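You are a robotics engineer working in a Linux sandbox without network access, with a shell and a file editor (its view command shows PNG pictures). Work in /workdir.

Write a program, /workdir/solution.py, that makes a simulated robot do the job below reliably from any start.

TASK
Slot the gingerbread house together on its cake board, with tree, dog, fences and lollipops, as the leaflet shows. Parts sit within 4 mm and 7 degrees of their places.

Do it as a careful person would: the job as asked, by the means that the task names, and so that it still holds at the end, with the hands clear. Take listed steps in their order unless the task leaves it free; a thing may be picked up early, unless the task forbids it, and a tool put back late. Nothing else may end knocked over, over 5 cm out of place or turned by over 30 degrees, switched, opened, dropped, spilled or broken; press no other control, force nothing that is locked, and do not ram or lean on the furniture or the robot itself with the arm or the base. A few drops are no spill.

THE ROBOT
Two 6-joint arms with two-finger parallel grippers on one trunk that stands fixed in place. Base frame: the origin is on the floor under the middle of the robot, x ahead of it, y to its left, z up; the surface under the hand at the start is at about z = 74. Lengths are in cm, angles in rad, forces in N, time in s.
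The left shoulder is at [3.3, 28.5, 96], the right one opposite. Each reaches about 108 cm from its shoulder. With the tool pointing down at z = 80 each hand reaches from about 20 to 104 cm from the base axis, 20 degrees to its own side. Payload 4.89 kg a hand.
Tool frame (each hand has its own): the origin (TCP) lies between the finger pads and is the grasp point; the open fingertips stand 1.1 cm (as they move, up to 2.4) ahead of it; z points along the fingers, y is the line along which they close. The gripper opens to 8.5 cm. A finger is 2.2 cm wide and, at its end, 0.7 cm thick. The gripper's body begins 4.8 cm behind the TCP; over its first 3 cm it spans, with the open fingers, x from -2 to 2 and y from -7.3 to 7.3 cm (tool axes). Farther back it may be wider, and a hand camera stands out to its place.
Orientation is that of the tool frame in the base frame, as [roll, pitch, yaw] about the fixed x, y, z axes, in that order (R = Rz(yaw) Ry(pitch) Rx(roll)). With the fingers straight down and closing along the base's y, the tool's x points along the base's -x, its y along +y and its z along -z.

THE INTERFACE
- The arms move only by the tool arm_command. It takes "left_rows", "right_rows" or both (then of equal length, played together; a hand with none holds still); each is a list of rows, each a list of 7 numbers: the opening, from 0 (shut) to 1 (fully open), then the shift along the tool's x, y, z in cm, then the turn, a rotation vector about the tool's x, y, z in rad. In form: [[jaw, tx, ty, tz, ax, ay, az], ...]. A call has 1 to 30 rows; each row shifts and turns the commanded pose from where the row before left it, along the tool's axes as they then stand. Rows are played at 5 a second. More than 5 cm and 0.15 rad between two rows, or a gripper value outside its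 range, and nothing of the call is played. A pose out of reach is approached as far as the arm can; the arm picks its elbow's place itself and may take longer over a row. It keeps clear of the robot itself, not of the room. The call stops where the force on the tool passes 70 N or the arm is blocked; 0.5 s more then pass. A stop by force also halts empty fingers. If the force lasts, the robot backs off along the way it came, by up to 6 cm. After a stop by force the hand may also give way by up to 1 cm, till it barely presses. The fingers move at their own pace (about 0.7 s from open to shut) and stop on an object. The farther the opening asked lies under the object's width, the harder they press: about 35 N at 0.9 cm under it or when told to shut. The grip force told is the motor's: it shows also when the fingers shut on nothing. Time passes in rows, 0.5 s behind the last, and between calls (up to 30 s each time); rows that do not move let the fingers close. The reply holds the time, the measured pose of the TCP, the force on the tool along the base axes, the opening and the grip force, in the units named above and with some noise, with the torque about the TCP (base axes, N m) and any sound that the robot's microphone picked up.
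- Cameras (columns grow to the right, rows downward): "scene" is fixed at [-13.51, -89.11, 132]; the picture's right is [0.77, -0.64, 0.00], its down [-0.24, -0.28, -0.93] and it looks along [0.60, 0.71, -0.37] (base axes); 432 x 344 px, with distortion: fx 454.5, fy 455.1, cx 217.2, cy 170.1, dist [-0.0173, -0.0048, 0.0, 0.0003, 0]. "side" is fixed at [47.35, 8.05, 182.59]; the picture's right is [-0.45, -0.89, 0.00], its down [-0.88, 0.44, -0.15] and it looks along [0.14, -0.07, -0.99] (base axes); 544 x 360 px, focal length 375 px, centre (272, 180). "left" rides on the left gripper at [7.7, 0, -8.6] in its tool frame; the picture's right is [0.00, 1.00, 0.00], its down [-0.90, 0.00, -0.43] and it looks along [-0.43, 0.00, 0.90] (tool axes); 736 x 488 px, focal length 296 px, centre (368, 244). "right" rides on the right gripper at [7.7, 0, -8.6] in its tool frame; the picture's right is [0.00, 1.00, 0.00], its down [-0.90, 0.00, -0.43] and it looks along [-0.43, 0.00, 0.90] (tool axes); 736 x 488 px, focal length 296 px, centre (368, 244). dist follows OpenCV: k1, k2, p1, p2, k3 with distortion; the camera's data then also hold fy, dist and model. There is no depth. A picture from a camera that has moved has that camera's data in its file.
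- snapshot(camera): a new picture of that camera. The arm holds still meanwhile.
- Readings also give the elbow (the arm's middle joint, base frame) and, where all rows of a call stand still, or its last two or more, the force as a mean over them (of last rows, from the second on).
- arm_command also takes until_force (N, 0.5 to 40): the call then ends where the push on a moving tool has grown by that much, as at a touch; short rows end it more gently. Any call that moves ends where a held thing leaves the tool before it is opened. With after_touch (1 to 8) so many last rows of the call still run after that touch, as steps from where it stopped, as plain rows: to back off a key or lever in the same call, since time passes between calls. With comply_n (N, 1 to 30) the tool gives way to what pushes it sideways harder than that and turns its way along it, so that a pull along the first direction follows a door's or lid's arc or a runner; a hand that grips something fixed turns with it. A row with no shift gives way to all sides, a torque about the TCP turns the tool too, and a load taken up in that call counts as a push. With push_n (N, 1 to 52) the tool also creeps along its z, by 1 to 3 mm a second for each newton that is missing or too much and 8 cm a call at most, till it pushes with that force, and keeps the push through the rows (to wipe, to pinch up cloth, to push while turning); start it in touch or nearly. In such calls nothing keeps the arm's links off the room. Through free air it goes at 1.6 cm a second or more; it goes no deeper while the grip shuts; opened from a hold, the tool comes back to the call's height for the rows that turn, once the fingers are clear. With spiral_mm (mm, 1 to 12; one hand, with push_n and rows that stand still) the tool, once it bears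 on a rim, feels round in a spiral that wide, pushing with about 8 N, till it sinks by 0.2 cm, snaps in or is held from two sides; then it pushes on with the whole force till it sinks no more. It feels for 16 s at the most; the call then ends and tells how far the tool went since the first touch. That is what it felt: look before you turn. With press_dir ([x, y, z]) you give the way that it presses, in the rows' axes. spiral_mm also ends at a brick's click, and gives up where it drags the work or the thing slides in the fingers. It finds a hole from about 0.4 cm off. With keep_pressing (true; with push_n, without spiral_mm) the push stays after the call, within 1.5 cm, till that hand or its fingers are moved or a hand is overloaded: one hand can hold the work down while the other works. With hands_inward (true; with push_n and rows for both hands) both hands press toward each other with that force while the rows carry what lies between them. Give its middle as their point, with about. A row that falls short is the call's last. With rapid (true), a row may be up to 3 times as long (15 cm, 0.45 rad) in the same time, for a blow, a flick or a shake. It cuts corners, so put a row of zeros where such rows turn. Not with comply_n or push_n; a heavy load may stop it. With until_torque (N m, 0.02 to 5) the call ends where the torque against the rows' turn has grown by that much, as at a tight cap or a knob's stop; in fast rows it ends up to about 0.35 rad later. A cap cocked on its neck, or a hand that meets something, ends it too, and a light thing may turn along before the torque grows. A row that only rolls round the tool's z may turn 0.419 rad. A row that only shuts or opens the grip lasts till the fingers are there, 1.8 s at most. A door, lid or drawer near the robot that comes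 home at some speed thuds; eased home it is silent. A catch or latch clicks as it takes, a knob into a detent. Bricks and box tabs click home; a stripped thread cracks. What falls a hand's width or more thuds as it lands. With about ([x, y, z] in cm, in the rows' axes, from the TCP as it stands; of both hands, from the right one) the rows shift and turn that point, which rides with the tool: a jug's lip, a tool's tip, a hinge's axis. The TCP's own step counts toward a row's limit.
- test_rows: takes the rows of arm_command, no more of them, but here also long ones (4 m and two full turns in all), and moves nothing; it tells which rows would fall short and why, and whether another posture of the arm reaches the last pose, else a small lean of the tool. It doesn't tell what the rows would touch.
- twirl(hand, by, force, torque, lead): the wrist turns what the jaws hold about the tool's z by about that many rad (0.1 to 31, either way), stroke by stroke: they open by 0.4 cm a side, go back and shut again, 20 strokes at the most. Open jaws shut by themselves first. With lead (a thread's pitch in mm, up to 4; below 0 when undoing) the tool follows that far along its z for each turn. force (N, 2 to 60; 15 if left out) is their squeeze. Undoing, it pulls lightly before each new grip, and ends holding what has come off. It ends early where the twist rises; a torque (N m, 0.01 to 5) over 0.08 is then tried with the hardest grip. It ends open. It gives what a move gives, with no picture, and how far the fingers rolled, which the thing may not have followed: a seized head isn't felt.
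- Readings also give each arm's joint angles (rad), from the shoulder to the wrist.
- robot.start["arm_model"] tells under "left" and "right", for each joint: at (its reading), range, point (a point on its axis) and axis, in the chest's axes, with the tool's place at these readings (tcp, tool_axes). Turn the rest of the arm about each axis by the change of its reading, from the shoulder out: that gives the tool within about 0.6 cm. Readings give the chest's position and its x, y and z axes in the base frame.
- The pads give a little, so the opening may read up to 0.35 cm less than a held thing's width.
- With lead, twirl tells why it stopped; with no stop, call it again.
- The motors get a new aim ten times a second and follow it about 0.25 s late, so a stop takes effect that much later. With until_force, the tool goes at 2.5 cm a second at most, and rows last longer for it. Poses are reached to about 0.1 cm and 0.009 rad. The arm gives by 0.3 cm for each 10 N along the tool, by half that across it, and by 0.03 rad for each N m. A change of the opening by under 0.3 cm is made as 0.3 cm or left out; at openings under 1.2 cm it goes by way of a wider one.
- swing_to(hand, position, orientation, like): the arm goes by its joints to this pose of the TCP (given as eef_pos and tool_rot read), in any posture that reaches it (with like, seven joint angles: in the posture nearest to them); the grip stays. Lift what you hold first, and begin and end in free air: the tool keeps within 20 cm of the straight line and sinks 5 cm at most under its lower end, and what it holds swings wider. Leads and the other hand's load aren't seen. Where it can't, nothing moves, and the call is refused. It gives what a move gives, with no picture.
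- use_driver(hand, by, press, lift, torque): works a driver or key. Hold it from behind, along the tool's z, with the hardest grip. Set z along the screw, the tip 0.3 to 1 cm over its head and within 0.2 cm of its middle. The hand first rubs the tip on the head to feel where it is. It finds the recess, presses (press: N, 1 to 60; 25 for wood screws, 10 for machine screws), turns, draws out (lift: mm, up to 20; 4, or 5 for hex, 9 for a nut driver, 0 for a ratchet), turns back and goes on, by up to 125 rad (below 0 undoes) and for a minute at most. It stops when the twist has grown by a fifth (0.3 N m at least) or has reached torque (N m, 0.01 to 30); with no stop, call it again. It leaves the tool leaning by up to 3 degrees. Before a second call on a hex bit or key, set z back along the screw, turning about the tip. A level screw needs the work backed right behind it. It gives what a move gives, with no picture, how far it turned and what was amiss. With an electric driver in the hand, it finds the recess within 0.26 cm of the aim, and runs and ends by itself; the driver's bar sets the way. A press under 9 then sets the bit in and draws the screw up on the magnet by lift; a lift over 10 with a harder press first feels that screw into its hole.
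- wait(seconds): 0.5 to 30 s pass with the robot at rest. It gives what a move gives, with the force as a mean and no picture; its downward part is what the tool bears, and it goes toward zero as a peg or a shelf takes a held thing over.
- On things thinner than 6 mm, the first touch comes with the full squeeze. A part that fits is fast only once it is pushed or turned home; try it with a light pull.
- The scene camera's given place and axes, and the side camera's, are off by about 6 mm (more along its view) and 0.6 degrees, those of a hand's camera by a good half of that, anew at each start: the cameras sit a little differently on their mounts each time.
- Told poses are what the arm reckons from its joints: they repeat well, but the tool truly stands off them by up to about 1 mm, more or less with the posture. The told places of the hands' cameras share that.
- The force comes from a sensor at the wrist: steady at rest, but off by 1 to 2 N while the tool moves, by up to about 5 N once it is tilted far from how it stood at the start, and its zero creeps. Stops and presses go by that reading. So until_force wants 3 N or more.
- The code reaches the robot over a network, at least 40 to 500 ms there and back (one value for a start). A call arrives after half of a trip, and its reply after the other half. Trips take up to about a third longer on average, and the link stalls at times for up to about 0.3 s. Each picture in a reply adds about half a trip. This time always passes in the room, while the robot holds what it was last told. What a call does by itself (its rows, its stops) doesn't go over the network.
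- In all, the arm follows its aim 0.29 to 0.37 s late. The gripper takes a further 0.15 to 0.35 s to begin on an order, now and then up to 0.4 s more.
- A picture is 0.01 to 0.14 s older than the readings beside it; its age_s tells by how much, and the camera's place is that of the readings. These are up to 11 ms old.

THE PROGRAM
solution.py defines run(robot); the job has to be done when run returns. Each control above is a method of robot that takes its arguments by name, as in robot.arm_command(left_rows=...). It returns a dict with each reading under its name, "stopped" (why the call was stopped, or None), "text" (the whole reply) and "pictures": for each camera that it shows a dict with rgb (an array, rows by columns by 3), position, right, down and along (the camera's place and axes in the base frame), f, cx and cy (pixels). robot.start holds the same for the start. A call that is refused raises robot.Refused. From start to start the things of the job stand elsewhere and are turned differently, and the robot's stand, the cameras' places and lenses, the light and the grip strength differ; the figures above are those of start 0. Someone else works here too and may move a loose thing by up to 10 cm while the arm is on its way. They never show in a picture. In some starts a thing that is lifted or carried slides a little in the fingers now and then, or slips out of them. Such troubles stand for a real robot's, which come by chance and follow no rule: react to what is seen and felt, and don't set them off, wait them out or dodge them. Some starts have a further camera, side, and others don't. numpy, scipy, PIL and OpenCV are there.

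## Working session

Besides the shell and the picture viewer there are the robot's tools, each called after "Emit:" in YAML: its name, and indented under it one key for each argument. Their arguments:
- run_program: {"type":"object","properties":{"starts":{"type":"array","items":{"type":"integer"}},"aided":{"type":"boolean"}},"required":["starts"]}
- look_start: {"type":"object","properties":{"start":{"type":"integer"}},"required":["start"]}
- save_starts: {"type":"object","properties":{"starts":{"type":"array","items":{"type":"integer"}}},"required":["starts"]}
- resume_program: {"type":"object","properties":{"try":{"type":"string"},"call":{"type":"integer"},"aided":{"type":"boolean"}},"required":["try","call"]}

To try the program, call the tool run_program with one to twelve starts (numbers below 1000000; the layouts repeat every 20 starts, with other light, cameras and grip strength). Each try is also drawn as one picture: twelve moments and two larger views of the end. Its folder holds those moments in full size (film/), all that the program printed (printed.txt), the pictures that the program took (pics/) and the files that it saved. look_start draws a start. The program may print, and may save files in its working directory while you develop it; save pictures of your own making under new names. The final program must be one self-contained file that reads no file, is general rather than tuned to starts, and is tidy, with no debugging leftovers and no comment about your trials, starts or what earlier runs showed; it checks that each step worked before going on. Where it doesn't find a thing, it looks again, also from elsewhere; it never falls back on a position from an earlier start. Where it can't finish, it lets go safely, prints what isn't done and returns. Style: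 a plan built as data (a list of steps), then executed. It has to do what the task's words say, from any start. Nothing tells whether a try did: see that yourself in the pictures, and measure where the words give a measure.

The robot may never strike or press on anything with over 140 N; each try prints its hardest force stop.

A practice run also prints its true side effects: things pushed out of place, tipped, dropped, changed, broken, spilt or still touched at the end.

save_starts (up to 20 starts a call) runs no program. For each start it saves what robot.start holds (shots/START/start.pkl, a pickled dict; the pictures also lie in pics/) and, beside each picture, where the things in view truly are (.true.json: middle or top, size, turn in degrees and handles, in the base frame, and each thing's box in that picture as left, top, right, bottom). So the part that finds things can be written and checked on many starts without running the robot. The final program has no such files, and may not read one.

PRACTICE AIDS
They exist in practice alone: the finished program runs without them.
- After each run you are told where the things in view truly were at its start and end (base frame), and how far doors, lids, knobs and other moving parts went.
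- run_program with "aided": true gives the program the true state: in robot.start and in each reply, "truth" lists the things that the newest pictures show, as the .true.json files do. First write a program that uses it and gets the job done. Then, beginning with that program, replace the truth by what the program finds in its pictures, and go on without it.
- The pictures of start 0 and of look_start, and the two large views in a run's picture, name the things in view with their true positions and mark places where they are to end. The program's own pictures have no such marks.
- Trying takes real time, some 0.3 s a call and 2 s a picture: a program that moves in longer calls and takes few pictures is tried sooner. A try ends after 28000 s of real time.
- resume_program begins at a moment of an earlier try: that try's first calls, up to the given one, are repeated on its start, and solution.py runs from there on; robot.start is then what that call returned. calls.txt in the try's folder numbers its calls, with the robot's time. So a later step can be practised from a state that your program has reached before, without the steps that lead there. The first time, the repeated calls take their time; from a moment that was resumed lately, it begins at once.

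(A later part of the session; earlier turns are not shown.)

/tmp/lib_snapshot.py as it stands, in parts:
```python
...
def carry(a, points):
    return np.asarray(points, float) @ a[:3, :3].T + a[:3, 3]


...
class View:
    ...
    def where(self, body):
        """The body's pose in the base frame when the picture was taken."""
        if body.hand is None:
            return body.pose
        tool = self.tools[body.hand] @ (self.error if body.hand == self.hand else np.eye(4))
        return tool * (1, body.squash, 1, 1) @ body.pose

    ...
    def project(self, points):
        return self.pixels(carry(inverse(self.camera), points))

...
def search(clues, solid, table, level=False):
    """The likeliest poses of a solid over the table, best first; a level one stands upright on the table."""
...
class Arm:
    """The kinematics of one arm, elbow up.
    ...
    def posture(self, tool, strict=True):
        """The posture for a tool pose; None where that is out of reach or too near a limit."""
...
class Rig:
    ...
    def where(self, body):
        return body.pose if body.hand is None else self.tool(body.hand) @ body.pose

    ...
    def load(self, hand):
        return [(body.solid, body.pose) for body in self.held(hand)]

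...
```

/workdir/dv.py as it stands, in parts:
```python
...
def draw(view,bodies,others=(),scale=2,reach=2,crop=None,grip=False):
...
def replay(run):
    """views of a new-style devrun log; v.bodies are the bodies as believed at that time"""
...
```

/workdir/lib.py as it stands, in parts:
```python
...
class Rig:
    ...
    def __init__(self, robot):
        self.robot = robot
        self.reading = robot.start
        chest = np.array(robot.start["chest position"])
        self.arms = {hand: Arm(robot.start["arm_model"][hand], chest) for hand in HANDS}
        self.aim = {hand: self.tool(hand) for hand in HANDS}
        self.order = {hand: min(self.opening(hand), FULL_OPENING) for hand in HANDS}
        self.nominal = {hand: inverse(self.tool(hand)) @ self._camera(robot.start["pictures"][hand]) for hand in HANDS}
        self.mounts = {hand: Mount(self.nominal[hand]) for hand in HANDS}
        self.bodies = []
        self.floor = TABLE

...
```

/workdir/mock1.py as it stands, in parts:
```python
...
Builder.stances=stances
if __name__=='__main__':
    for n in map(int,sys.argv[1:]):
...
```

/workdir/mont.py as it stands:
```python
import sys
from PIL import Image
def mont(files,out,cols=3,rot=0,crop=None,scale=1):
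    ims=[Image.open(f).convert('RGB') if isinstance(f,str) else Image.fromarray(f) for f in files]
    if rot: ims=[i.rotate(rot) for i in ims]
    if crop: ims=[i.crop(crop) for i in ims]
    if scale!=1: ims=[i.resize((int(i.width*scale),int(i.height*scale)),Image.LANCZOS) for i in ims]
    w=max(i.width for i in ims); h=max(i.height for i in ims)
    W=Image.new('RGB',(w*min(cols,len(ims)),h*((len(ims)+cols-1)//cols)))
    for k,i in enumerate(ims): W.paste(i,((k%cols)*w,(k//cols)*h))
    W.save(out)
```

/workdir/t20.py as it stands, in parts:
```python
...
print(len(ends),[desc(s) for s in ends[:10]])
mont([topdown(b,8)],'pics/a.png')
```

```bash
cd /workdir && sed -n 1,250p src/c_vision.py
```

```text
# --------------------------------------------------------------- pictures

# For each tone, boxes of hue (degrees), saturation and brightness as a multiple of the table's.
WHITE = ((-99, 399), (-1, 0.11), (0.85, 9))
TONES = {
    "biscuit": [((14, 31), (0.15, 2), (0.1, 9))],
    "wood": [((31, 64), (0.27, 0.64), (0.35, 9))],
    "fir": [((76, 140), (0.30, 2), (0.1, 1.6))],
    "white": [WHITE],
    "red": [((-30, 13), (0.22, 2), (0.2, 9))],
    "yellow": [((41, 66), (0.36, 2), (0.5, 9))],
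    "stem": [((-99, 399), (-1, 0.11), (0.7, 9)), ((15, 80), (-1, 0.22), (0.7, 9)), ((175, 260), (-1, 0.25), (0.6, 9))],
    "mint": [WHITE, ((-30, 16), (0.05, 2), (0.3, 9))],
    "paper": [((-99, 399), (-1, 0.10), (0.6, 9)), ((0, 80), (-1, 0.16), (0.8, 9))],
    "table": [((92, 155), (0.11, 0.29), (0.25, 1.7))],
}
SOFTNESS = np.float32([2.5, 0.035, 0.15])
TABLE_COLOUR = np.float32([0.866, 1.07, 0.882])
CONTRASTS = np.float32([[1, 0, 0.12], [-1, -0.7, 0.22], [0, 0.7, 0.06]])
GAMMA = 2.2


def shades(colours):
    """Hue, saturation and brightness of balanced colours."""
    result = cv2.cvtColor(np.float32(colours).reshape(1, -1, 3), cv2.COLOR_RGB2HSV).reshape(colours.shape)
    result[..., 0] = (result[..., 0] + 60) % 360 - 60
    return result


def likeness(shade, tone):
    """How well shades match a tone, from 0 to 1."""
    within = [(np.minimum(shade - low, high - shade) / SOFTNESS).min(-1)
              for low, high in np.float32(TONES[tone]).transpose(0, 2, 1)]
    return np.clip(0.5 + np.max(within, 0) / 2, 0, 1)


@dataclass(eq=False)
class Mount:
    """Where a camera sits in its tool frame, by how much that may be off, and its colour gains."""
    pose: np.ndarray
    margin: float = 0.9
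    gains: np.ndarray = None

    def balance(self, pictures):
        """Sets the gains so that the green table in these pictures gets its own colour."""
        colours = np.vstack([np.float32(rgb[::4, ::4]).reshape(-1, 3) for rgb in pictures])
        hue, saturation, brightness = shades(colours).T
        green = (np.abs(hue - 125) < 45) & (np.abs(saturation - 0.2) < 0.1) & (brightness > 60)
        self.gains = TABLE_COLOUR / (np.median(colours[green], 0) if green.any() else 130 * TABLE_COLOUR)


class View:
    """One picture of a hand camera, with the state of both hands at that moment."""

    def __init__(self, hand, picture, tools, openings, mount):
        self.hand, self.tools, self.openings, self.mount = hand, tools, openings, mount
        self.focal, self.centre = picture["f"], np.array([picture["cx"], picture["cy"]]) - 0.5
        self.rgb = np.asarray(picture["rgb"])
        self.size = np.array(self.rgb.shape[1::-1])
        self.error = np.eye(4)

    def light(self):
        """The picture in linear light, balanced and a little smoothed."""
        return cv2.GaussianBlur(np.float32((self.rgb + 1.0) * self.mount.gains) ** GAMMA, (0, 0), 0.6)

    def shade(self):
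        return shades(self.light ** (1 / GAMMA))

    @property
    def camera(self):
        return self.tools[self.hand] @ self.error @ self.mount.pose

    def where(self, body):
        """The body's pose in the base frame when the picture was taken."""
        if body.hand is None:
            return body.pose
        tool = self.tools[body.hand] @ (self.error if body.hand == self.hand else np.eye(4))
        return tool * (1, body.squash, 1, 1) @ body.pose

    def pixels(self, seen):
        """Pixels of points that are given in the camera's frame."""
        return seen[..., :2] / np.maximum(seen[..., 2:], 1e-3) * self.focal + self.centre

    def project(self, points):
        return self.pixels(carry(inverse(self.camera), points))

    def rays(self, pixels):
        flat = (np.asarray(pixels, float) - self.centre) / self.focal
        return np.concatenate([flat, np.ones_like(flat[..., :1])], -1) @ self.camera[:3, :3].T

    def on_level(self, pixels, height):
        rays, eye = self.rays(pixels), self.camera[:3, 3]
        return eye + rays * (height - eye[2]) / np.minimum(rays[..., 2:], -1e-3)

    def framed(self, pixels, border=3):
        return ((pixels > border) & (pixels < self.size - 1 - border)).all(-1)

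    def grippers(self):
        return [Body(gripper(self.openings[hand], self.mount.margin if hand == self.hand else 0.25), np.eye(4),
                     hand=hand) for hand in self.tools]

    def cast(self, rays, bodies):
        """For each ray from the camera, its run to the first body that it meets and the tone there."""
        run, tones = np.full(len(rays), np.inf), np.full(len(rays), "table", "U8")
        directions = unit(rays)
        for body in bodies:
            into = inverse(self.where(body))
            eye, local = carry(into, self.camera[:3, 3]), rays @ into[:3, :3].T
            ahead = body.solid.middle - eye
            beside = ahead @ ahead - np.maximum(directions @ into[:3, :3].T @ ahead, 0) ** 2
            near = np.flatnonzero(beside < body.solid.radius ** 2 + 0.5)
            for prism in body.solid.prisms if len(near) else ():
                hits = prism.first_hit(eye, local[near])
                closer = hits < run[near]
                run[near[closer]], tones[near[closer]] = hits[closer], prism.tone or ""
        return run, tones


def sample(image, pixels, border=cv2.BORDER_REPLICATE):
    return cv2.remap(image, pixels.astype(np.float32), None, cv2.INTER_LINEAR, borderMode=border)


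def visible_edges(view, body, others):
    """Indices of the body's edge points that the view should show against another tone."""
    solid = body.solid
    into_camera = inverse(view.camera) @ view.where(body)
    points, first, second = solid.edges[:, :3], solid.edges[:, 6:9], solid.edges[:, 9:12]
    to_eye = unit(inverse(into_camera)[:3, 3] - points)
    a, b = (first * to_eye).sum(1), (second * to_eye).sum(1)
    crease = solid.edges[:, 12] > 0
    seen = carry(into_camera, points)
    index = np.flatnonzero(np.where(crease, a > 0.15, (a > 0) != (b > 0)) & (seen[:, 2] > 2)
                           & view.framed(view.pixels(seen), 5))
    if not len(index):
        return index
    blockers = [other for other in others if other is not body] + view.grippers()
    pixels, normals, lengths = edge_pixels(view, body, index)
    depth = seen[index, 2]
    lifted = carry(view.where(body), points[index] + 0.04 * (first[index] + second[index]))
    own_run, _ = view.cast(lifted - view.camera[:3, 3], [body])
    run, tones = view.cast(view.rays(np.vstack([pixels - 2 * normals, pixels + 2.5 * normals])), blockers)
    behind_run, behind = view.cast(view.rays(pixels + 2.5 * normals), [body])
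    (inner_run, outer_run), outer = run.reshape(2, -1), tones[len(index):]
    outer = np.where(behind_run < outer_run, behind, outer)
    clear = (own_run > 1) & (np.minimum(inner_run, outer_run) > depth - 0.25) & (lengths > 0.25)
    return index[clear & (crease[index] | (outer != solid.tones[index]))]


def edge_pixels(view, body, index):
    """Pixels of edge points, the outward normals there and how much the edges are foreshortened."""
    edges = body.solid.edges[index]
    into_camera = inverse(view.camera) @ view.where(body)
    seen = carry(into_camera, edges[:, :3])
    pixels = view.pixels(seen)
    along = view.pixels(carry(into_camera, edges[:, :3] + 0.01 * edges[:, 3:6])) - pixels
    outward = edges[:, 9:12] + edges[:, 6:9] * (edges[:, 12:] == 0)
    out = view.pixels(carry(into_camera, edges[:, :3] + 0.01 * outward)) - pixels
    normals = unit(along[:, ::-1] * (1, -1))
    normals *= np.where((normals * out).sum(1) < 0, -1, 1)[:, None]
    return pixels, normals, np.linalg.norm(along, axis=1) * seen[:, 2] / (0.01 * view.focal)


def find_edges(view, pixels, normals, tones, creases, reach):
    """Searches along the normals for where each tone ends.  Returns the offsets and their strengths."""
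    offsets = np.arange(-reach - 3, reach + 3.01, 0.5)
    light = sample(view.light, pixels[:, None] + offsets[:, None] * normals[:, None])
    colours = light ** (1 / GAMMA)
    inner = shades((colours[:, :-12] + 2 * colours[:, 2:-10]) / 3)
    outer = shades((colours[:, 12:] + 2 * colours[:, 10:-2]) / 3)
    change = np.log((colours[:, 3:-9] + 0.03) / (colours[:, 9:-3] + 0.03)) @ CONTRASTS
    strength = np.linalg.norm(change, axis=2)
    score = np.tanh(strength / 0.25)
    for tone in np.unique(tones):
        rows = tones == tone
        darker = np.clip(np.log(inner[rows, :, 2] / outer[rows, :, 2]) / 0.25, 0, 1)
        score[rows] *= likeness(inner[rows], tone)
        if tone != "stem":
            score[rows] *= np.maximum(1 - likeness(outer[rows], tone), darker * creases[rows, None])
    best = np.argmax(score * (1 + 0.3 * strength.clip(0, 1)) * (1 - 0.4 * (offsets[6:-6] / reach) ** 2), 1)
    rows = np.arange(len(pixels))
    centre = best + 6
    direction = light[rows, centre - 4] - light[rows, centre + 4]
    window = light[rows[:, None], centre[:, None] + np.arange(-6, 7)]
    profile = (window * direction[:, None]).sum(2)
    slope = np.maximum(profile[:, :-2] - profile[:, 2:], 0)
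    peak = np.argmax(slope[:, 2:-2], 1) + 2
    slope = np.maximum(slope - 0.4 * slope[rows, peak][:, None], 0) * (np.abs(np.arange(11) - peak[:, None]) <= 3)
    middle = (slope * (np.arange(11) - 5)).sum(1) / np.maximum(slope.sum(1), 1e-9)
    return offsets[centre] + middle / 2, score[rows, best]


@dataclass
class Match:
    """How many of a body's edge points should show, and how many of them were found in place."""
    expected: int = 0
    found: int = 0

    @property
    def share(self):
        return self.found / max(self.expected, 1)


def fit(views, free, others=(), reaches=(8, 4, 2), loose_views=None, mounts=None):
    """Moves bodies until their edges lie on those in the pictures.

    `free` maps each body to the doubt of its pose, `loose_views` does so for the
    hands' poses in the views and `mounts` for the cameras in the hands.  Returns
    a Match for each body.
    """
    unknowns = ([(body, "pose", weights) for body, weights in free.items()]
                + [(view, "error", weights) for view, weights in (loose_views or {}).items()]
                + [(mount, "pose", weights) for mount, weights in (mounts or {}).items()])
    columns = {id(owner): slice(6 * k, 6 * k + 6) for k, (owner, _, _) in enumerate(unknowns)}
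    first = [getattr(owner, name) for owner, name, _ in unknowns]
    prior = block_diag(*[weights for _, _, weights in unknowns])
    bodies = list(free) + [body for body in others if body not in free]
    matches = {}
    for reach in reaches:
        found = []
        matches = {body: Match() for body in free}
        for view, body in itertools.product(views, free):
            index = visible_edges(view, body, bodies)
            if len(index):
                pixels, normals, _ = edge_pixels(view, body, index)
                offsets, scores = find_edges(view, pixels, normals, body.solid.tones[index],
                                             body.solid.edges[index, 12] > 0, reach)
                good = scores > 0.2
                matches[body].expected += len(index)
                found.append((view, body, body.solid.edges[index[good], :3],
                              (pixels + offsets[:, None] * normals)[good], normals[good], scores[good]))
        for scale in (reach, reach / 2, max(reach / 4, 0.5), max(reach / 4, 0.5)):
            matrix = prior.copy()
            vector = -prior @ np.concatenate([to_step(inverse(start) @ getattr(owner, name))
                                              for start, (owner, name, _) in zip(first, unknowns)])
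            for match in matches.values():
                match.found = 0
            for view, body, points, targets, normals, scores in found:
                residuals, jacobian = _linearise(view, body, points, targets, normals, columns, len(prior))
                weights = scores / (1 + (residuals / scale) ** 2) ** 2
                matrix += jacobian.T @ (jacobian * weights[:, None])
                vector -= jacobian.T @ (residuals * weights)
                matches[body].found += int((np.abs(residuals) < 1.2).sum())
            step = np.linalg.solve(matrix, vector)
            for owner, name, _ in unknowns:
                setattr(owner, name, getattr(owner, name) @ from_step(step[columns[id(owner)]]))
    return matches
```

```bash
cd /workdir && cat > t22.py <<'E'
from dv import *
import sys
def show(run,ids,out='pics/a.png',half=70,scale=3,cols=3,bodyname=None,shiftk=0):
    V,M=replay(run); ims=[]
    for k in ids:
        v=V[k]; b=[b for b in v.bodies if (b.hand if bodyname is None else bodyname in b.name)][0]
        c=v.project(carry(v.where(b),b.solid.middle)); c=np.clip(c,half,v.size-half)
        ims.append(draw(v,[b],v.bodies,scale=scale,crop=(c[0]-half,c[1]-half,c[0]+half,c[1]+half)))
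    mont(ims,out,cols)
if __name__=='__main__':
    show(sys.argv[1],list(map(int,sys.argv[2:])))
E
python3 t22.py 019_start2 157 158 159 160 161 162 166 167 168
```

```text
(no output)
```

View /workdir/pics/a.png

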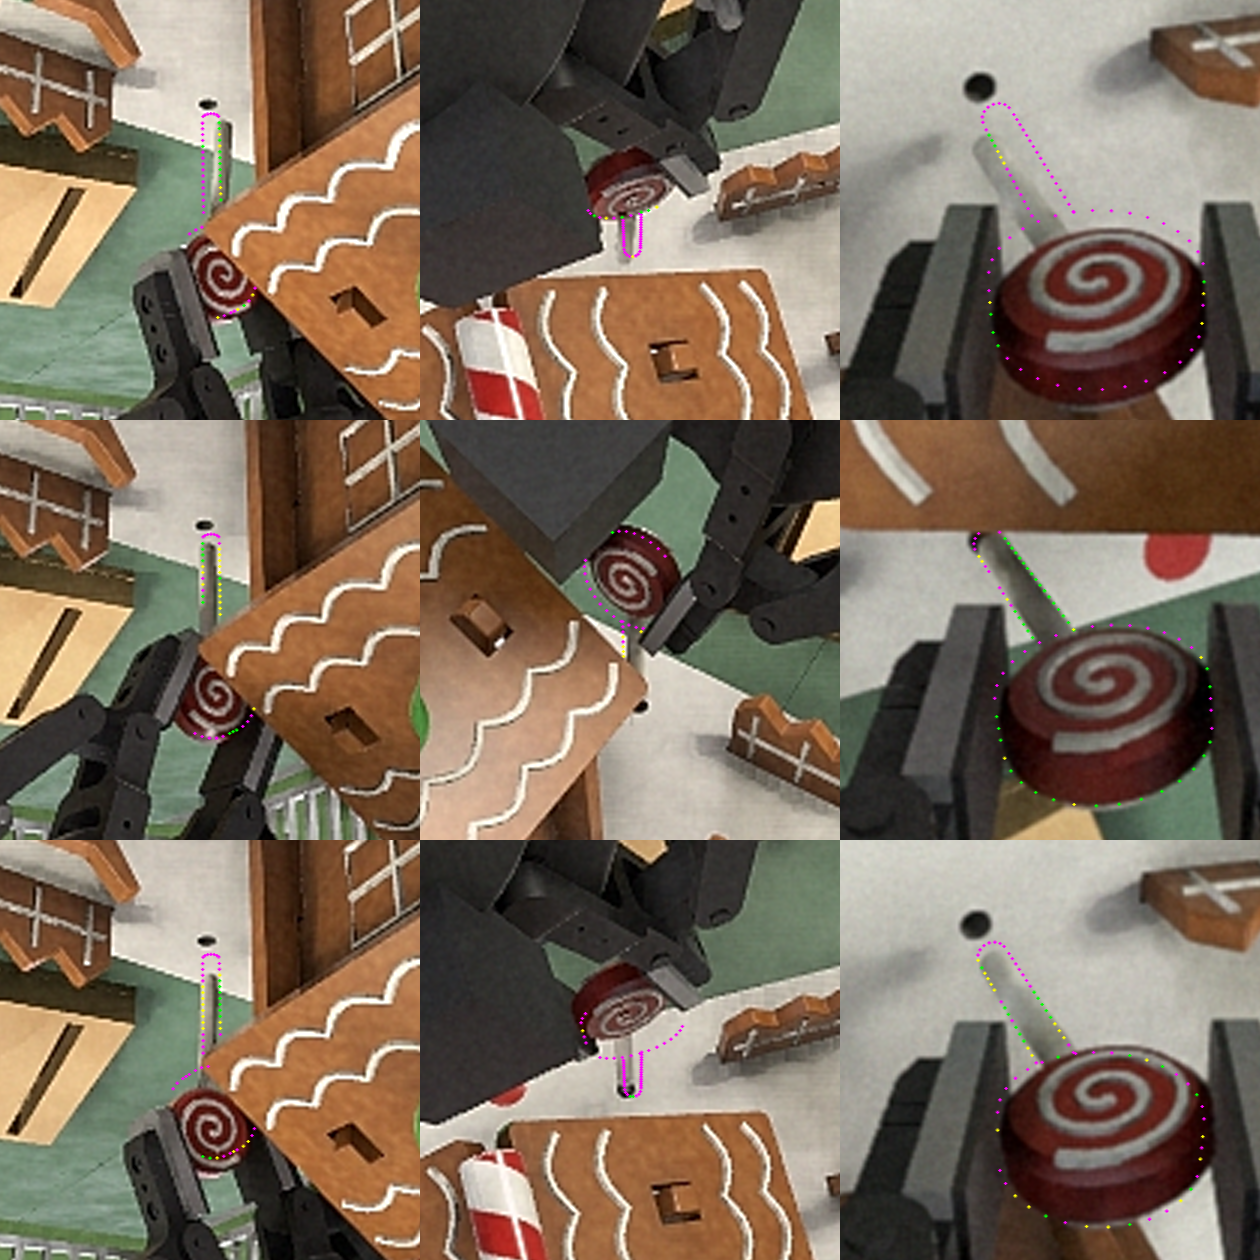

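```bash
cd /workdir/runs/019_start4; awk '/carry_out red/{f=1} f' trace.txt | grep -v "fit \[\|has_moved\|-> False\|stances" | cut -c1-130 | head -120
```

```text
[717] carry_out red lollipop t=1955 cpu=158
[717]  locate red lollipop
[721]   -> [ 64.6  -19.24  74.5 ] vs truth [-0.    0.06 -0.  ] tilt 90
[721]   -> l/35:w3.0:1.1+1.9 l/54:w3.0:2.1+0.0
[726]  grasp red lollipop left
[728]   -> width 2.96 grip 1.6 [-2.3 -1.9  1.4]
[729]   -> l:w3.0:0.0+0.0 l/54:w3.0:2.1+0.0
[729]  set_in red lollipop
[738]   gauge red lollipop
[738]    -> vs truth [0.04 0.06 0.07] tilt 1
[738]   lower red lollipop
     0.07  0.02  1.49 rot [0.1  0.02 0.05] F [0.3 0.3 0.4] g 1.1
     0.09  0.04  1.53 rot [0.1  0.02 0.05] F [ 0.   0.4 -0.1] g 1.7
     0.01 -0.02  1.56 rot [0.1  0.02 0.05] F [0.5 0.6 0.4] g 1.6
    -0.01 -0.03  1.28 rot [0.1  0.02 0.05] F [0.4 0.6 0.1] g 1.7
     0.01 -0.01  0.96 rot [0.1  0.02 0.05] F [0.  0.3 0.2] g 0.8
    -0.01  0.02  0.68 rot [0.1  0.02 0.05] F [0.3 0.5 0. ] g 1.8
     0.02 -0.01  0.35 rot [0.1  0.02 0.05] F [ 0.   0.4 -0.1] g 1.6
     0.01  0.01  0.04 rot [0.1  0.02 0.05] F [-0.1  0.4  0.2] g 1.6
     0.01 -0.00 -0.22 rot [-0.01  0.02  0.05] F [0.1 0.4 1.3] g 1.6
[753]   gauge red lollipop
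[753]    -> vs truth [0.15 0.23 0.01] tilt 0
[754]   TROUBLE the red lollipop hasn't gone home
[754]  recover
[756]   -> l:w3.0:0.0+0.0 l/58:w3.0:3.9+0.0
[756]  set_in red lollipop
[764]   gauge red lollipop
[764]    -> vs truth [ 0.11 -0.   -0.04] tilt 4
[764]   -> l:w3.0:0.0+0.0 l/54:w3.0:3.6+0.0
[764]  set_in red lollipop
[773]   gauge red lollipop
[773]    -> vs truth [0.06 0.04 0.03] tilt 0
[773]   lower red lollipop
     0.10 -0.02  1.47 rot [-0.03 -0.03  0.06] F [ 0.3 -0.2  0.1] g 1.5
     0.05 -0.04  1.57 rot [-0.03 -0.03  0.06] F [0.1 0.  0.1] g 1.1
     0.03  0.02  1.52 rot [-0.03 -0.03  0.06] F [ 0.2 -0.2  0.4] g 1.8
    -0.06 -0.02  1.55 rot [-0.03 -0.03  0.06] F [ 0.  -0.2 -0.2] g 1.5
    -0.04 -0.05  1.24 rot [-0.03 -0.03  0.06] F [ 0.1  0.1 -0.2] g 1.5
    -0.06 -0.03  0.94 rot [-0.03 -0.03  0.06] F [-0.  -0.5 -0.1] g 1.3
    -0.06 -0.04  0.66 rot [-0.03 -0.03  0.06] F [ 0.1 -0.4 -0. ] g 1.0
    -0.04 -0.02  0.33 rot [-0.03 -0.03  0.06] F [ 0.1 -0.2  0.4] g 1.3
    -0.04 -0.02  0.07 rot [-0.03 -0.03  0.06] F [ 0.1 -0.3  0.1] g 1.3
    -0.04 -0.03 -0.23 rot [-0.09 -0.03  0.06] F [0.3 0.1 1.1] g 0.7
[790]   gauge red lollipop
[790]    -> vs truth [ 0.01 -0.15  0.01] tilt 1
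[792]   -> True
[796]  is_seated red lollipop
[798]  is_seated red lollipop
[798]   -> True vs truth [-0.15 -0.01 -0.02] tilt 4
[798] carry_out yellow lollipop t=2169 cpu=175
[798]  locate yellow lollipop
[802]   -> [86.13 -8.15 74.5 ] vs truth [-0.07  0.05 -0.  ] tilt 90
[802]   -> r/0:w3.0:1.7+1.9 l/20:w3.0:0.8+0.0
[804]  grasp yellow lollipop right
[808]   -> width 2.92 grip 1.6 [ 0.9 -1.9  0.3]
[809]   -> r:w3.0:0.0+0.0 l/20:w3.0:0.8+0.0
[809]  hand_over yellow lollipop
[820]   gauge yellow lollipop
[820]    -> vs truth [0.02 0.07 0.04] tilt 64
[822]   grasp yellow lollipop left
[824]    -> width 3.0 grip 2.9 [-0.3  2.6 -0.5]
[830]   -> l:w3.0:0.0+0.0 l/20:w3.0:0.8+0.0
[830]  set_in yellow lollipop
[838]   gauge yellow lollipop
[838]    -> vs truth [-0.02 -0.12 -0.1 ] tilt 3
[838]   -> l:w3.0:0.0+0.0 l/21:w3.0:0.8+0.0
[838]  set_in yellow lollipop
[848]   gauge yellow lollipop
[848]    -> vs truth [-0.04 -0.09 -0.12] tilt 4
[848]   lower yellow lollipop
     0.21 -0.13  1.42 rot [ 0.07 -0.15 -0.11] F [ 0.3  0.2 -0. ] g 1.4
     0.00 -0.01  1.55 rot [ 0.07 -0.15 -0.05] F [ 0.5  0.2 -0.4] g 1.4
     0.04  0.00  1.28 rot [ 0.07 -0.15 -0.05] F [-0.   0.2  0.2] g 1.4
     0.01 -0.01  0.94 rot [ 0.07 -0.15 -0.05] F [ 0.3  0.3 -0.2] g 1.6
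    -0.00 -0.00  0.67 rot [ 0.07 -0.15 -0.05] F [-0.1  0.5 -0.1] g 1.2
     0.02 -0.03  0.34 rot [ 0.07 -0.15 -0.05] F [0.2 0.2 0. ] g 1.1
     0.02 -0.01  0.07 rot [ 0.07 -0.15 -0.05] F [ 0.3  0.6 -0.1] g 1.5
     0.02 -0.03 -0.19 rot [ 0.07 -0.15 -0.05] F [0.5 0.3 1.5] g 0.9
[862]   gauge yellow lollipop
[862]    TROUBLE the yellow lollipop can't be made out in the fingers
[863]   TROUBLE the yellow lollipop can't be made out in the fingers
[863]  recover
[865]   -> l:w3.0:0.0+0.0 l/20:w3.0:2.3+0.0
[865]  set_in yellow lollipop
[874]   gauge yellow lollipop
[874]    -> vs truth [0.03 0.02 0.01] tilt 2
[874]   -> l:w3.0:0.0+0.0 l/20:w3.0:2.3+0.0
[874]  set_in yellow lollipop
[884]   gauge yellow lollipop
[884]    -> vs truth [ 0.04 -0.07 -0.05] tilt 2
[884]   lower yellow lollipop
     0.27 -0.15  1.44 rot [ 0.19 -0.11  0.2 ] F [-0.   0.2  0.2] g 1.3
     0.06 -0.02  1.55 rot [ 0.19 -0.11  0.2 ] F [-0.1  0.1 -0.4] g 0.7
    -0.05 -0.05  1.51 rot [-0.49  0.12 -0.24] F [ 0.  -0.2 -0.1] g 1.1
     0.02 -0.07  1.46 rot [ 0.14 -0.12 -0.32] F [-0.2  0.1  0. ] g 1.7
     0.02 -0.08  1.17 rot [ 0.14 -0.12 -0.32] F [-0.2  0.3  0.1] g 1.4
     0.05 -0.06  0.87 rot [ 0.14 -0.12 -0.32] F [-0.  -0.3 -0. ] g 1.2
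     0.01 -0.06  0.60 rot [ 0.14 -0.12 -0.32] F [-0.  -0.3  0.4] g 1.3
     0.03 -0.07  0.28 rot [ 0.14 -0.12 -0.32] F [-0.1  0.3 -0.1] g 1.0
     0.07 -0.03  0.03 rot [ 0.14 -0.12 -0.32] F [-0.   0.  -0.3] g 1.2
     0.09 -0.04 -0.27 rot [ 0.14 -0.12 -0.32] F [ 0.2 -0.2  1.8] g 1.2
[902]   gauge yellow lollipop
[902]    TROUBLE the yellow lollipop can't be made out in the fingers
[903]   TROUBLE the yellow lollipop can't be made out in the fingers
[903]  recover
[905]   -> l:w3.0:0.0+0.0 l/21:w3.0:3.8+0.0
[905]  set_in yellow lollipop
[914]   gauge yellow lollipop
[914]    -> vs truth [ 0.   -0.05 -0.09] tilt 2
[914]   lower yellow lollipop
     0.29 -0.24  1.41 rot [-0.12 -0.23 -0.  ] F [-0.2  0.2  0.4] g 1.1
     0.05 -0.04  1.49 rot [0.28 0.09 0.  ] F [-0.2  0.2  0. ] g 0.7
     0.04 -0.00  1.61 rot [-0.18 -0.24 -0.  ] F [-0.2  0.3  0.3] g 1.0
    -0.00  0.03  1.53 rot [0.05 0.33 0.01] F [-0.3  0.4  0.1] g 0.8
     0.02 -0.04  1.21 rot [0.05 0.33 0.01] F [-0.1  0.5  0.4] g 1.1
     0.03 -0.05  0.93 rot [0.05 0.33 0.01] F [-0.4  0.3  0.2] g 0.5
     0.02 -0.06  0.61 rot [0.05 0.33 0.01] F [-0.4 -0.1  0.4] g 1.4
     0.03 -0.05  0.32 rot [0.05 0.33 0.01] F [-0.2  0.2  0.6] g 1.1
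     0.03 -0.05  0.03 rot [0.05 0.33 0.01] F [0.3 0.2 0.6] g 1.1
     0.00 -0.06 -0.22 rot [0.05 0.33 0.01] F [ 0.  -0.   1.6] g 0.7
```

```bash
cd /workdir; awk '/carry_out red/{f=1} f' runs/019_start4/trace.txt | grep -A2 "^\[753\]   gauge\|^\[862\]   gauge\|^\[902\]   gauge\|^\[790\]   gauge" | cut -c1-130; python3 - <<'E'
import re
ids=[]
for c in (753,862,902):
    for l in open('runs/019_start4/trace.txt'):
        if l.startswith(f'[{c}]') and 'fit [' in l:
            ids+=eval(re.search(r'fit (\[.*?\])',l).group(1)); break
print(ids)
from t22 import show
show('019_start4',ids[0::2]+ids[1::2],half=66)
E
```

```text
[753]   gauge red lollipop
[753]    fit [149, 150] red lollipop 47/113=0.42 [ 0.95 -0.25 0.35][-2. -9.3 0.2]
[753]    fit [149, 150] red lollipop 36/103=0.35 [-0.55 0.18 0.8 ][-4.3 5.3 -1. ]
--
[790]   gauge red lollipop
[790]    fit [158, 159] red lollipop 54/114=0.47 [0.08 0.9 0.32][ 7.4 -0.7 0.7]
[790]    fit [158, 159] red lollipop 33/103=0.32 [-0.01 0.16 0.62][-4.  0.4 1.3]
--
[862]   gauge yellow lollipop
[862]    fit [176, 177] yellow lollipop 23/79=0.29 [ 0.31 -0.75 -0.14][-4. -2.3 -1. ]
[862]    fit [176, 177] yellow lollipop 18/59=0.31 [ 0.03 -1.01 -0.14][-10.3 -0.1  0.1]
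--
[902]   gauge yellow lollipop
[902]    fit [185, 186] yellow lollipop 24/65=0.37 [ 0.29 -0.67 -0.16][-4. -1.9 2.2]
[902]    fit [185, 186] yellow lollipop 16/51=0.31 [-0.07 -1.12 -0.12][-10.8  1.  3.6]
[149, 150, 176, 177, 185, 186]
```

View /workdir/pics/a.png

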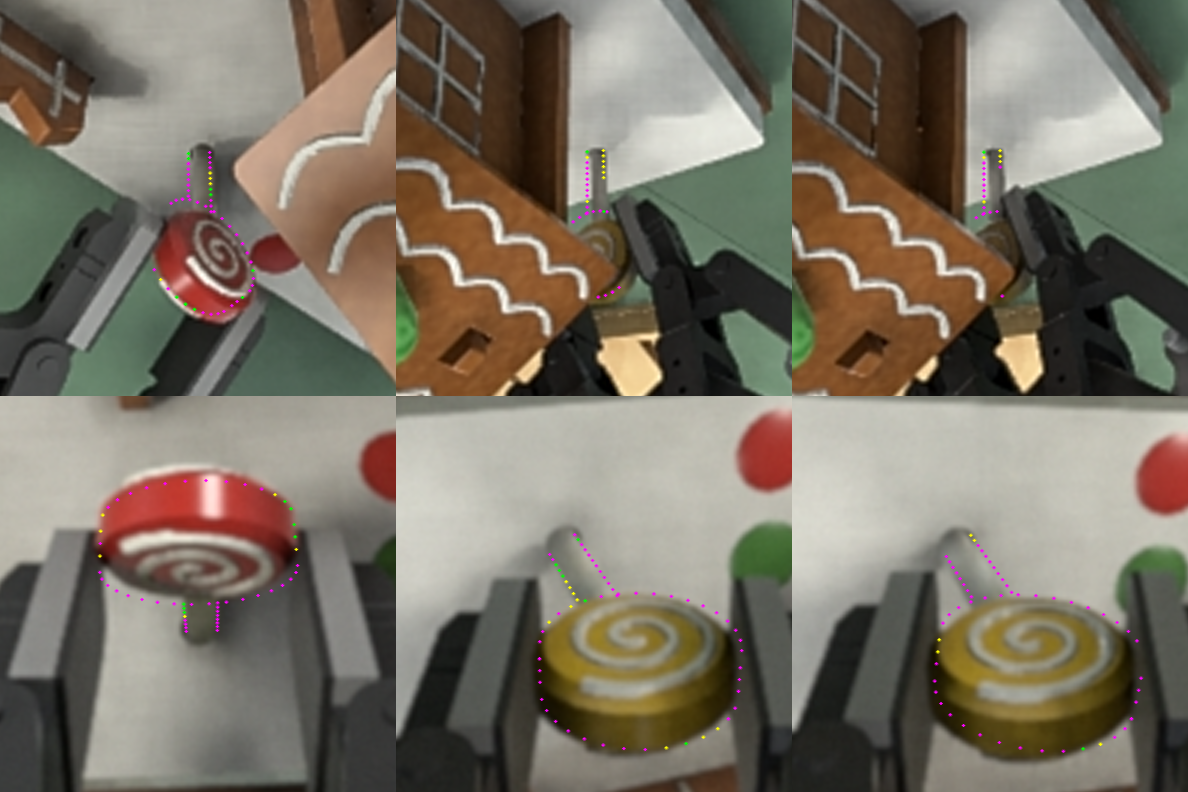

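```bash
cd /workdir/runs/019_start1; awk '/carry_out dog/{f=1} /carry_out fence/{f=0} f' trace.txt | grep -v "has_moved\|-> False$\|stances\|^     \|^    -0\|cake board" | cut -c1-140 | head -34; echo; awk '/carry_out red/{f=1} /carry_out yell/{f=0} f' trace.txt | grep -v "fit \[\|has_moved\|-> False\|stances\|^     \|^    -0" | cut -c1-150 | head -90
```

```text
[547] carry_out dog t=1375 cpu=136
[547]  locate dog
[551]    fit [110, 111] garden rack 538/571=0.94 [ 0.  0.09 -0. ][ 0. -0.  0.2]
[551]   fit [110, 111] garden rack 536/570=0.94 [ 0.  0.08 -0. ][ 0. -0.  0.2]
[551]   fit [110, 111] dog 112/144=0.78 [ 0.03 0.06 -0.05][ 0.1 -0.5 -0.6]
[551]   -> [ 71.83 -27.93  77.85] vs truth [ 0.13  0.07 -0.05] tilt 0
[551]   -> r/1:w0.7:0.2+0.0 r/0:w0.7:0.1+0.0
[554]   fit [112] dog 69/76=0.91 [-0.06 -0.01 -0.08][1. 0.3 0.3]
[554]  grasp dog right
[556]   -> width 0.68 grip 3.8 [-0.2 -0.6 -0.3]
[557]   -> r:w0.7:0.0+0.0 r/0:w0.7:0.1+0.0
[557]  set_in dog
[567]   gauge dog
[567]    fit [113, 114, 115] dog 140/161=0.87 [ 0.07 -0.02 0.26][-0.1 0.9 -0.6]
[567]    -> vs truth [0.02 0.05 0.08] tilt 1
[567]   lower dog
[603]   gauge dog
[603]    fit [116, 117] dog 76/87=0.87 [ 0.2 -0.04 0.53][ -0.2 -10.2 -0.3]
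[603]    -> vs truth [-0.06 -0.05 -0.01] tilt 12
[605]   -> True
[611]  is_seated dog
[611]   fit [118, 119] dog 96/136=0.71 [ 0.18 -0.03 0.48][ -1.4 -10.9  0.9]
[611]   -> False vs truth [ 0.04 -0.44 -0.44] tilt 12
[613]  is_seated dog
[613]   fit [118, 119, 120] dog 143/195=0.73 [0.19 0.01 0.52][ -1.1 -10.8  1.2]
[613]   -> False vs truth [ 0.01 -0.45 -0.44] tilt 12
[617]  is_seated dog
[617]   fit [118, 119, 120, 121] dog 211/278=0.76 [0.18 0.01 0.54][ -0.8 -11.  0.7]
[617]   -> False vs truth [ 0.02 -0.45 -0.44] tilt 12
[617]  recover
[617]  locate dog
[621]   fit [122, 123] dog 110/131=0.84 [0.22 0.01 0.48][ 0.1 -11.5  0.2]
[621]   -> [60.58  9.9  78.94] vs truth [-0.02  0.   -0.06] tilt 12
[621]   -> r/11:w0.7:0.2+0.0 r/0:w0.7:0.1+0.0

[774] carry_out red lollipop t=1932 cpu=175
[774]  locate red lollipop
[779]   -> [ 53.38 -36.91  74.5 ] vs truth [ 0.08 -0.01 -0.  ] tilt 90
[779]   -> r/54:w3.0:2.1+1.9 r/36:w3.0:1.4+0.0
[781]  grasp red lollipop right
[782]   cmd right {'until_force': 4} pos [ 55.03 -40.43  76.21] F [ 0.1 -0.3 -1.3] w 4.25 | stopped in row 11 (right hand): the force on the tool chan
[783]   TROUBLE the right hand met something on its way to the red lollipop
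[783]  recover
[783]  locate red lollipop
[787]   -> [ 53.37 -36.91  74.5 ] vs truth [ 0.07 -0.01 -0.  ] tilt 90
[787]   -> r/44:w3.0:2.0+1.9 r/48:w3.0:2.1+0.0
[789]   -> True
[789]  recover
[789]  locate red lollipop
[793]   -> [ 53.38 -36.94  74.59] vs truth [ 0.08 -0.04  0.09] tilt 90
[793]   -> r/24:w3.0:3.5+1.8 l/0:w3.0:0.1+0.0
[798]  grasp red lollipop right
[799]   cmd right {'until_force': 4} pos [ 54.43 -39.21  76.8 ] F [ 0.4 -1.  -0.1] w 4.25 | stopped in row 11 (right hand): the force on the tool chan
[801]   -> width 3.01 grip 1.5 [ 0.8 -1.  -0.3]
[803]   -> r:w3.0:0.0+0.0 l/0:w3.0:0.1+0.0
[803]  hand_over red lollipop
[811]   gauge red lollipop
[811]    -> vs truth [-0.07  0.04  0.14] tilt 46
[813]   grasp red lollipop left
[832]    TROUBLE the left hand didn't get hold of the red lollipop
[832]   TROUBLE the left hand didn't get hold of the red lollipop
[832]  recover
[834]  locate red lollipop
[834]   hunt red lollipop
[848]    find_part red lollipop
[848]     -> True vs truth [0.1  0.01 0.  ] tilt 90
[852]   -> [ 51.03 -42.23  74.5 ] vs truth [ 0.03  0.07 -0.  ] tilt 90
[852]   -> r/27:w3.0:1.9+2.1 l/40:w3.0:2.1+0.0
[854]  grasp red lollipop right
[856]   -> width 3.01 grip 1.4 [-0.6 -2.9  2.8]
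[858]   -> r:w3.0:0.0+0.0 l/40:w3.0:2.1+0.0
[858]  hand_over red lollipop
[868]   gauge red lollipop
[868]    -> vs truth [-0.05  0.01 -0.15] tilt 65
[870]   grasp red lollipop left
[873]    cmd left {} pos [47.75 47.24 88.46] F [-3.1  2.3  0.2] w 4.16 |  | left joints allow a turn about the tool's z of: [0.873, -5.236] heard: thu
[889]    TROUBLE the left hand didn't get hold of the red lollipop
[889]   TROUBLE the left hand didn't get hold of the red lollipop
[889]  recover
[891]  locate red lollipop
[891]   hunt red lollipop
[904]    find_part red lollipop
[904]     -> True vs truth [0.15 0.15 0.  ] tilt 90
[910]   -> [57.08 39.85 74.42] vs truth [ 0.08  0.05 -0.08] tilt 90
[910]   TROUBLE no grip takes the red lollipop to its seat
[910]  recover
[910]  locate red lollipop
[915]   -> [57.09 39.99 74.5 ] vs truth [ 0.09  0.19 -0.  ] tilt 90
[915]   -> l/0:w3.0:1.8+1.9 r/20:w3.0:0.7+0.0
[919]  grasp red lollipop left
[925]   -> width 2.95 grip 2.1 [-0.6 -0.5  0.1]
[926]   -> l:w3.0:0.0+0.0 r/20:w3.0:0.7+0.0
[926]  hand_over red lollipop
[936]   gauge red lollipop
[936]    -> vs truth [ 0.01  0.09 -0.01] tilt 40
[938]   grasp red lollipop right
[942]    -> width 2.95 grip 1.6 [ 1.  -1.  -1.8]
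[947]   -> r:w3.0:0.0+0.0 r/20:w3.0:0.7+0.0
[947]  set_in red lollipop
[955]   gauge red lollipop
[955]    -> vs truth [0.01 0.04 0.04] tilt 3
[955]   -> r:w3.0:0.0+0.0 r/22:w3.0:1.3+0.0
[955]  set_in red lollipop
[967]   gauge red lollipop
[967]    -> vs truth [0.14 0.06 0.1 ] tilt 0
[967]   lower red lollipop
[984]   gauge red lollipop
[984]    -> vs truth [-0.1  -0.21 -0.11] tilt 1
[985]   TROUBLE the red lollipop hasn't gone home
[985]  recover
[987]   -> r:w3.0:0.0+0.0 r/20:w3.0:2.8+0.0
[987]  set_in red lollipop
[996]   gauge red lollipop
[996]    -> vs truth [0.11 0.03 0.08] tilt 3
[996]   lower red lollipop
[1010]   gauge red lollipop
[1010]    -> vs truth [-0.15 -0.14 -0.13] tilt 1
[1012]   -> True
[1019]  is_seated red lollipop
[1019]   -> True vs truth [0.07 0.05 0.01] tilt 0
```

```bash
cd /workdir/runs; grep -B1 -A1 "cmd.*until_force" 019_start[1-5]/trace.txt | cut -c1-175 | grep -v "^--" | head -50; sed -n 780,784p 019_start1/calls.txt | cut -c1-300; awk '/lower dog/{f=1} /gauge dog/{if(f)exit} f' 019_start1/trace.txt | head -40
```

```text
019_start1/trace.txt-[781]  grasp red lollipop right
019_start1/trace.txt:[782]   cmd right {'until_force': 4} pos [ 55.03 -40.43  76.21] F [ 0.1 -0.3 -1.3] w 4.25 | stopped in row 11 (right hand): the force on the tool change |
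019_start1/trace.txt-[783]   TROUBLE the right hand met something on its way to the red lollipop
019_start1/trace.txt-[798]  grasp red lollipop right
019_start1/trace.txt:[799]   cmd right {'until_force': 4} pos [ 54.43 -39.21  76.8 ] F [ 0.4 -1.  -0.1] w 4.25 | stopped in row 11 (right hand): the force on the tool change |
019_start1/trace.txt-[801]   -> width 3.01 grip 1.5 [ 0.8 -1.  -0.3]
019_start2/trace.txt-[1325]  TROUBLE the red lollipop can't be set in
019_start2/trace.txt:[1331] cmd left {'until_force': 4} pos [53.96 -5.96 77.4 ] F [ 2.  -1.3 -0.7] w 2.88 | stopped in row 29 (left hand): the force on the tool changed | 
019_start2/trace.txt-[1336] end cpu 314.469227269
780 1958.3 s arm_command
781 1958.5 s snapshot
782 1961.5 s arm_command
783 1963.2 s arm_command
784 1967.7 s arm_command
[567]   lower dog
    -0.06 -0.25  1.46 rot [-0.23  0.25  0.37] F [0.  0.1 0.3] g 4.1
    -0.08 -0.05  1.55 rot [ 0.24 -0.03 -0.13] F [0.2 0.4 0.2] g 4.2
    -0.03  0.05  1.56 rot [ 0.24 -0.03 -0.13] F [ 0.1 -0.   0.4] g 4.4
     0.08 -0.01  1.59 rot [-0.23  0.25 -0.14] F [-0.2 -0.1  0.1] g 4.7
     0.07 -0.01  1.27 rot [-0.23  0.25 -0.14] F [ 0.2 -0.   0.3] g 3.6
    -0.02 -0.01  0.96 rot [-0.23  0.37 -0.14] F [-2.8  0.3  1.7] g 4.1
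    -0.08  0.01  0.69 rot [-0.23  0.37 -0.14] F [-2.8 -0.1  1.8] g 4.0
    -0.08 -0.09  0.98 rot [0.07 0.26 0.27] F [-0.3  2.3  0.5] g 3.9
    -0.02 -0.06  1.02 rot [-0.16  0.25 -0.14] F [0.  0.2 0.3] g 4.0
     0.03  0.01  1.04 rot [ 0.08 -0.26  0.27] F [-0.1 -0.7 -0.2] g 4.0
     0.03  0.04  1.01 rot [-0.04 -0.2  -0.31] F [ 0.1 -1.  -0.2] g 3.4
     0.02  0.03  0.80 rot [ 0.08 -0.26 -0.19] F [-0.6 -0.   0.7] g 4.2
    -0.09  0.03  0.52 rot [-0.22 -0.03 -0.26] F [-1.5 -2.5  0.8] g 4.0
    -0.09  0.02  0.21 rot [-0.22 -0.03 -0.26] F [-1.5 -2.6  2.3] g 3.3
    -0.02 -0.16  0.54 rot [0.35 0.43 0.15] F [-0.2  3.6  1.5] g 4.1
    -0.03 -0.17  0.42 rot [-0.45 -0.04  0.08] F [-0.1  0.1 -0.1] g 3.9
    -0.02 -0.12  0.58 rot [-0.04 -0.32 -0.02] F [-0.1  0.1  0.2] g 4.4
     0.02 -0.06  0.54 rot [ 0.13  0.03 -0.02] F [-0.1 -0.5  0. ] g 4.3
    -0.03 -0.05  0.28 rot [ 0.13  0.14 -0.02] F [-2.2 -0.4  1. ] g 3.8
    -0.03 -0.05  0.09 rot [ 0.13  0.14 -0.02] F [-0.7 -1.   4. ] g 4.1
```

```bash
cd /workdir; ls runs/019_start12 runs/019_start12/film | head -30; sed -n 204,212p runs/019_start12/calls.txt; cat > t23.py <<'E'
from dv import *
V,M=replay('019_start12')
st=pickle.load(open('shots/12/start.pkl','rb'))
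arm=Arm(st['arm_model']['left'],np.array(st['chest position']))
for k in (41,42,43,44):
    l=V[k].log; print(k,l['call'],l['hand'],{h:(l['tools'][h][:3,3].round(1),l['tools'][h][:3,2].round(2)) for h in l['tools']}, arm.posture(l['tools']['left'],False).round(2))
E
python3 t23.py; python3 t22.py 019_start12 42 43 44
```

```text
runs/019_start12:
calls.txt
film
film.png
log.pkl
pics
printed.txt
solution.py
trace.txt

runs/019_start12/film:
00_0s.png
01_19s.png
02_58s.png
03_79s.png
04_111s.png
05_171s.png
06_217s.png
07_258s.png
08_321s.png
09_382s.png
10_480s.png
11_554s.png
204 484.7 s arm_command
205 486.8 s arm_command
206 488.9 s arm_command
207 490.9 s arm_command
208 494.8 s arm_command
209 496.3 s arm_command
210 498.0 s arm_command
211 499.9 s arm_command
212 500.0 s snapshot
41 203 left {'right': (array([83.6, -6.4, 93.2]), array([ 0.12,  0.38, -0.92])), 'left': (array([77.8, 29.8, 84. ]), array([ 0.03, -0.62, -0.79]))} [0.23 0.73 1.48 1.7  2.23 1.8 ]
42 212 left {'right': (array([83.6, -6.4, 93.2]), array([ 0.12,  0.38, -0.92])), 'left': (array([64.9, 40.9, 84.3]), array([ 0.54, -0.28, -0.8 ]))} [0.42 0.44 2.25 1.12 2.06 1.55]
43 214 right {'left': (array([65. , 40.9, 84.2]), array([ 0.54, -0.28, -0.8 ])), 'right': (array([66.3, 32.4, 89.7]), array([ 0.21,  0.65, -0.73]))} [0.42 0.44 2.25 1.12 2.06 1.55]
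44 216 right {'left': (array([65. , 40.9, 84.2]), array([ 0.54, -0.28, -0.8 ])), 'right': (array([51.8, 30.7, 96.7]), array([ 0.62,  0.28, -0.73]))} [0.42 0.44 2.25 1.12 2.06 1.55]
```

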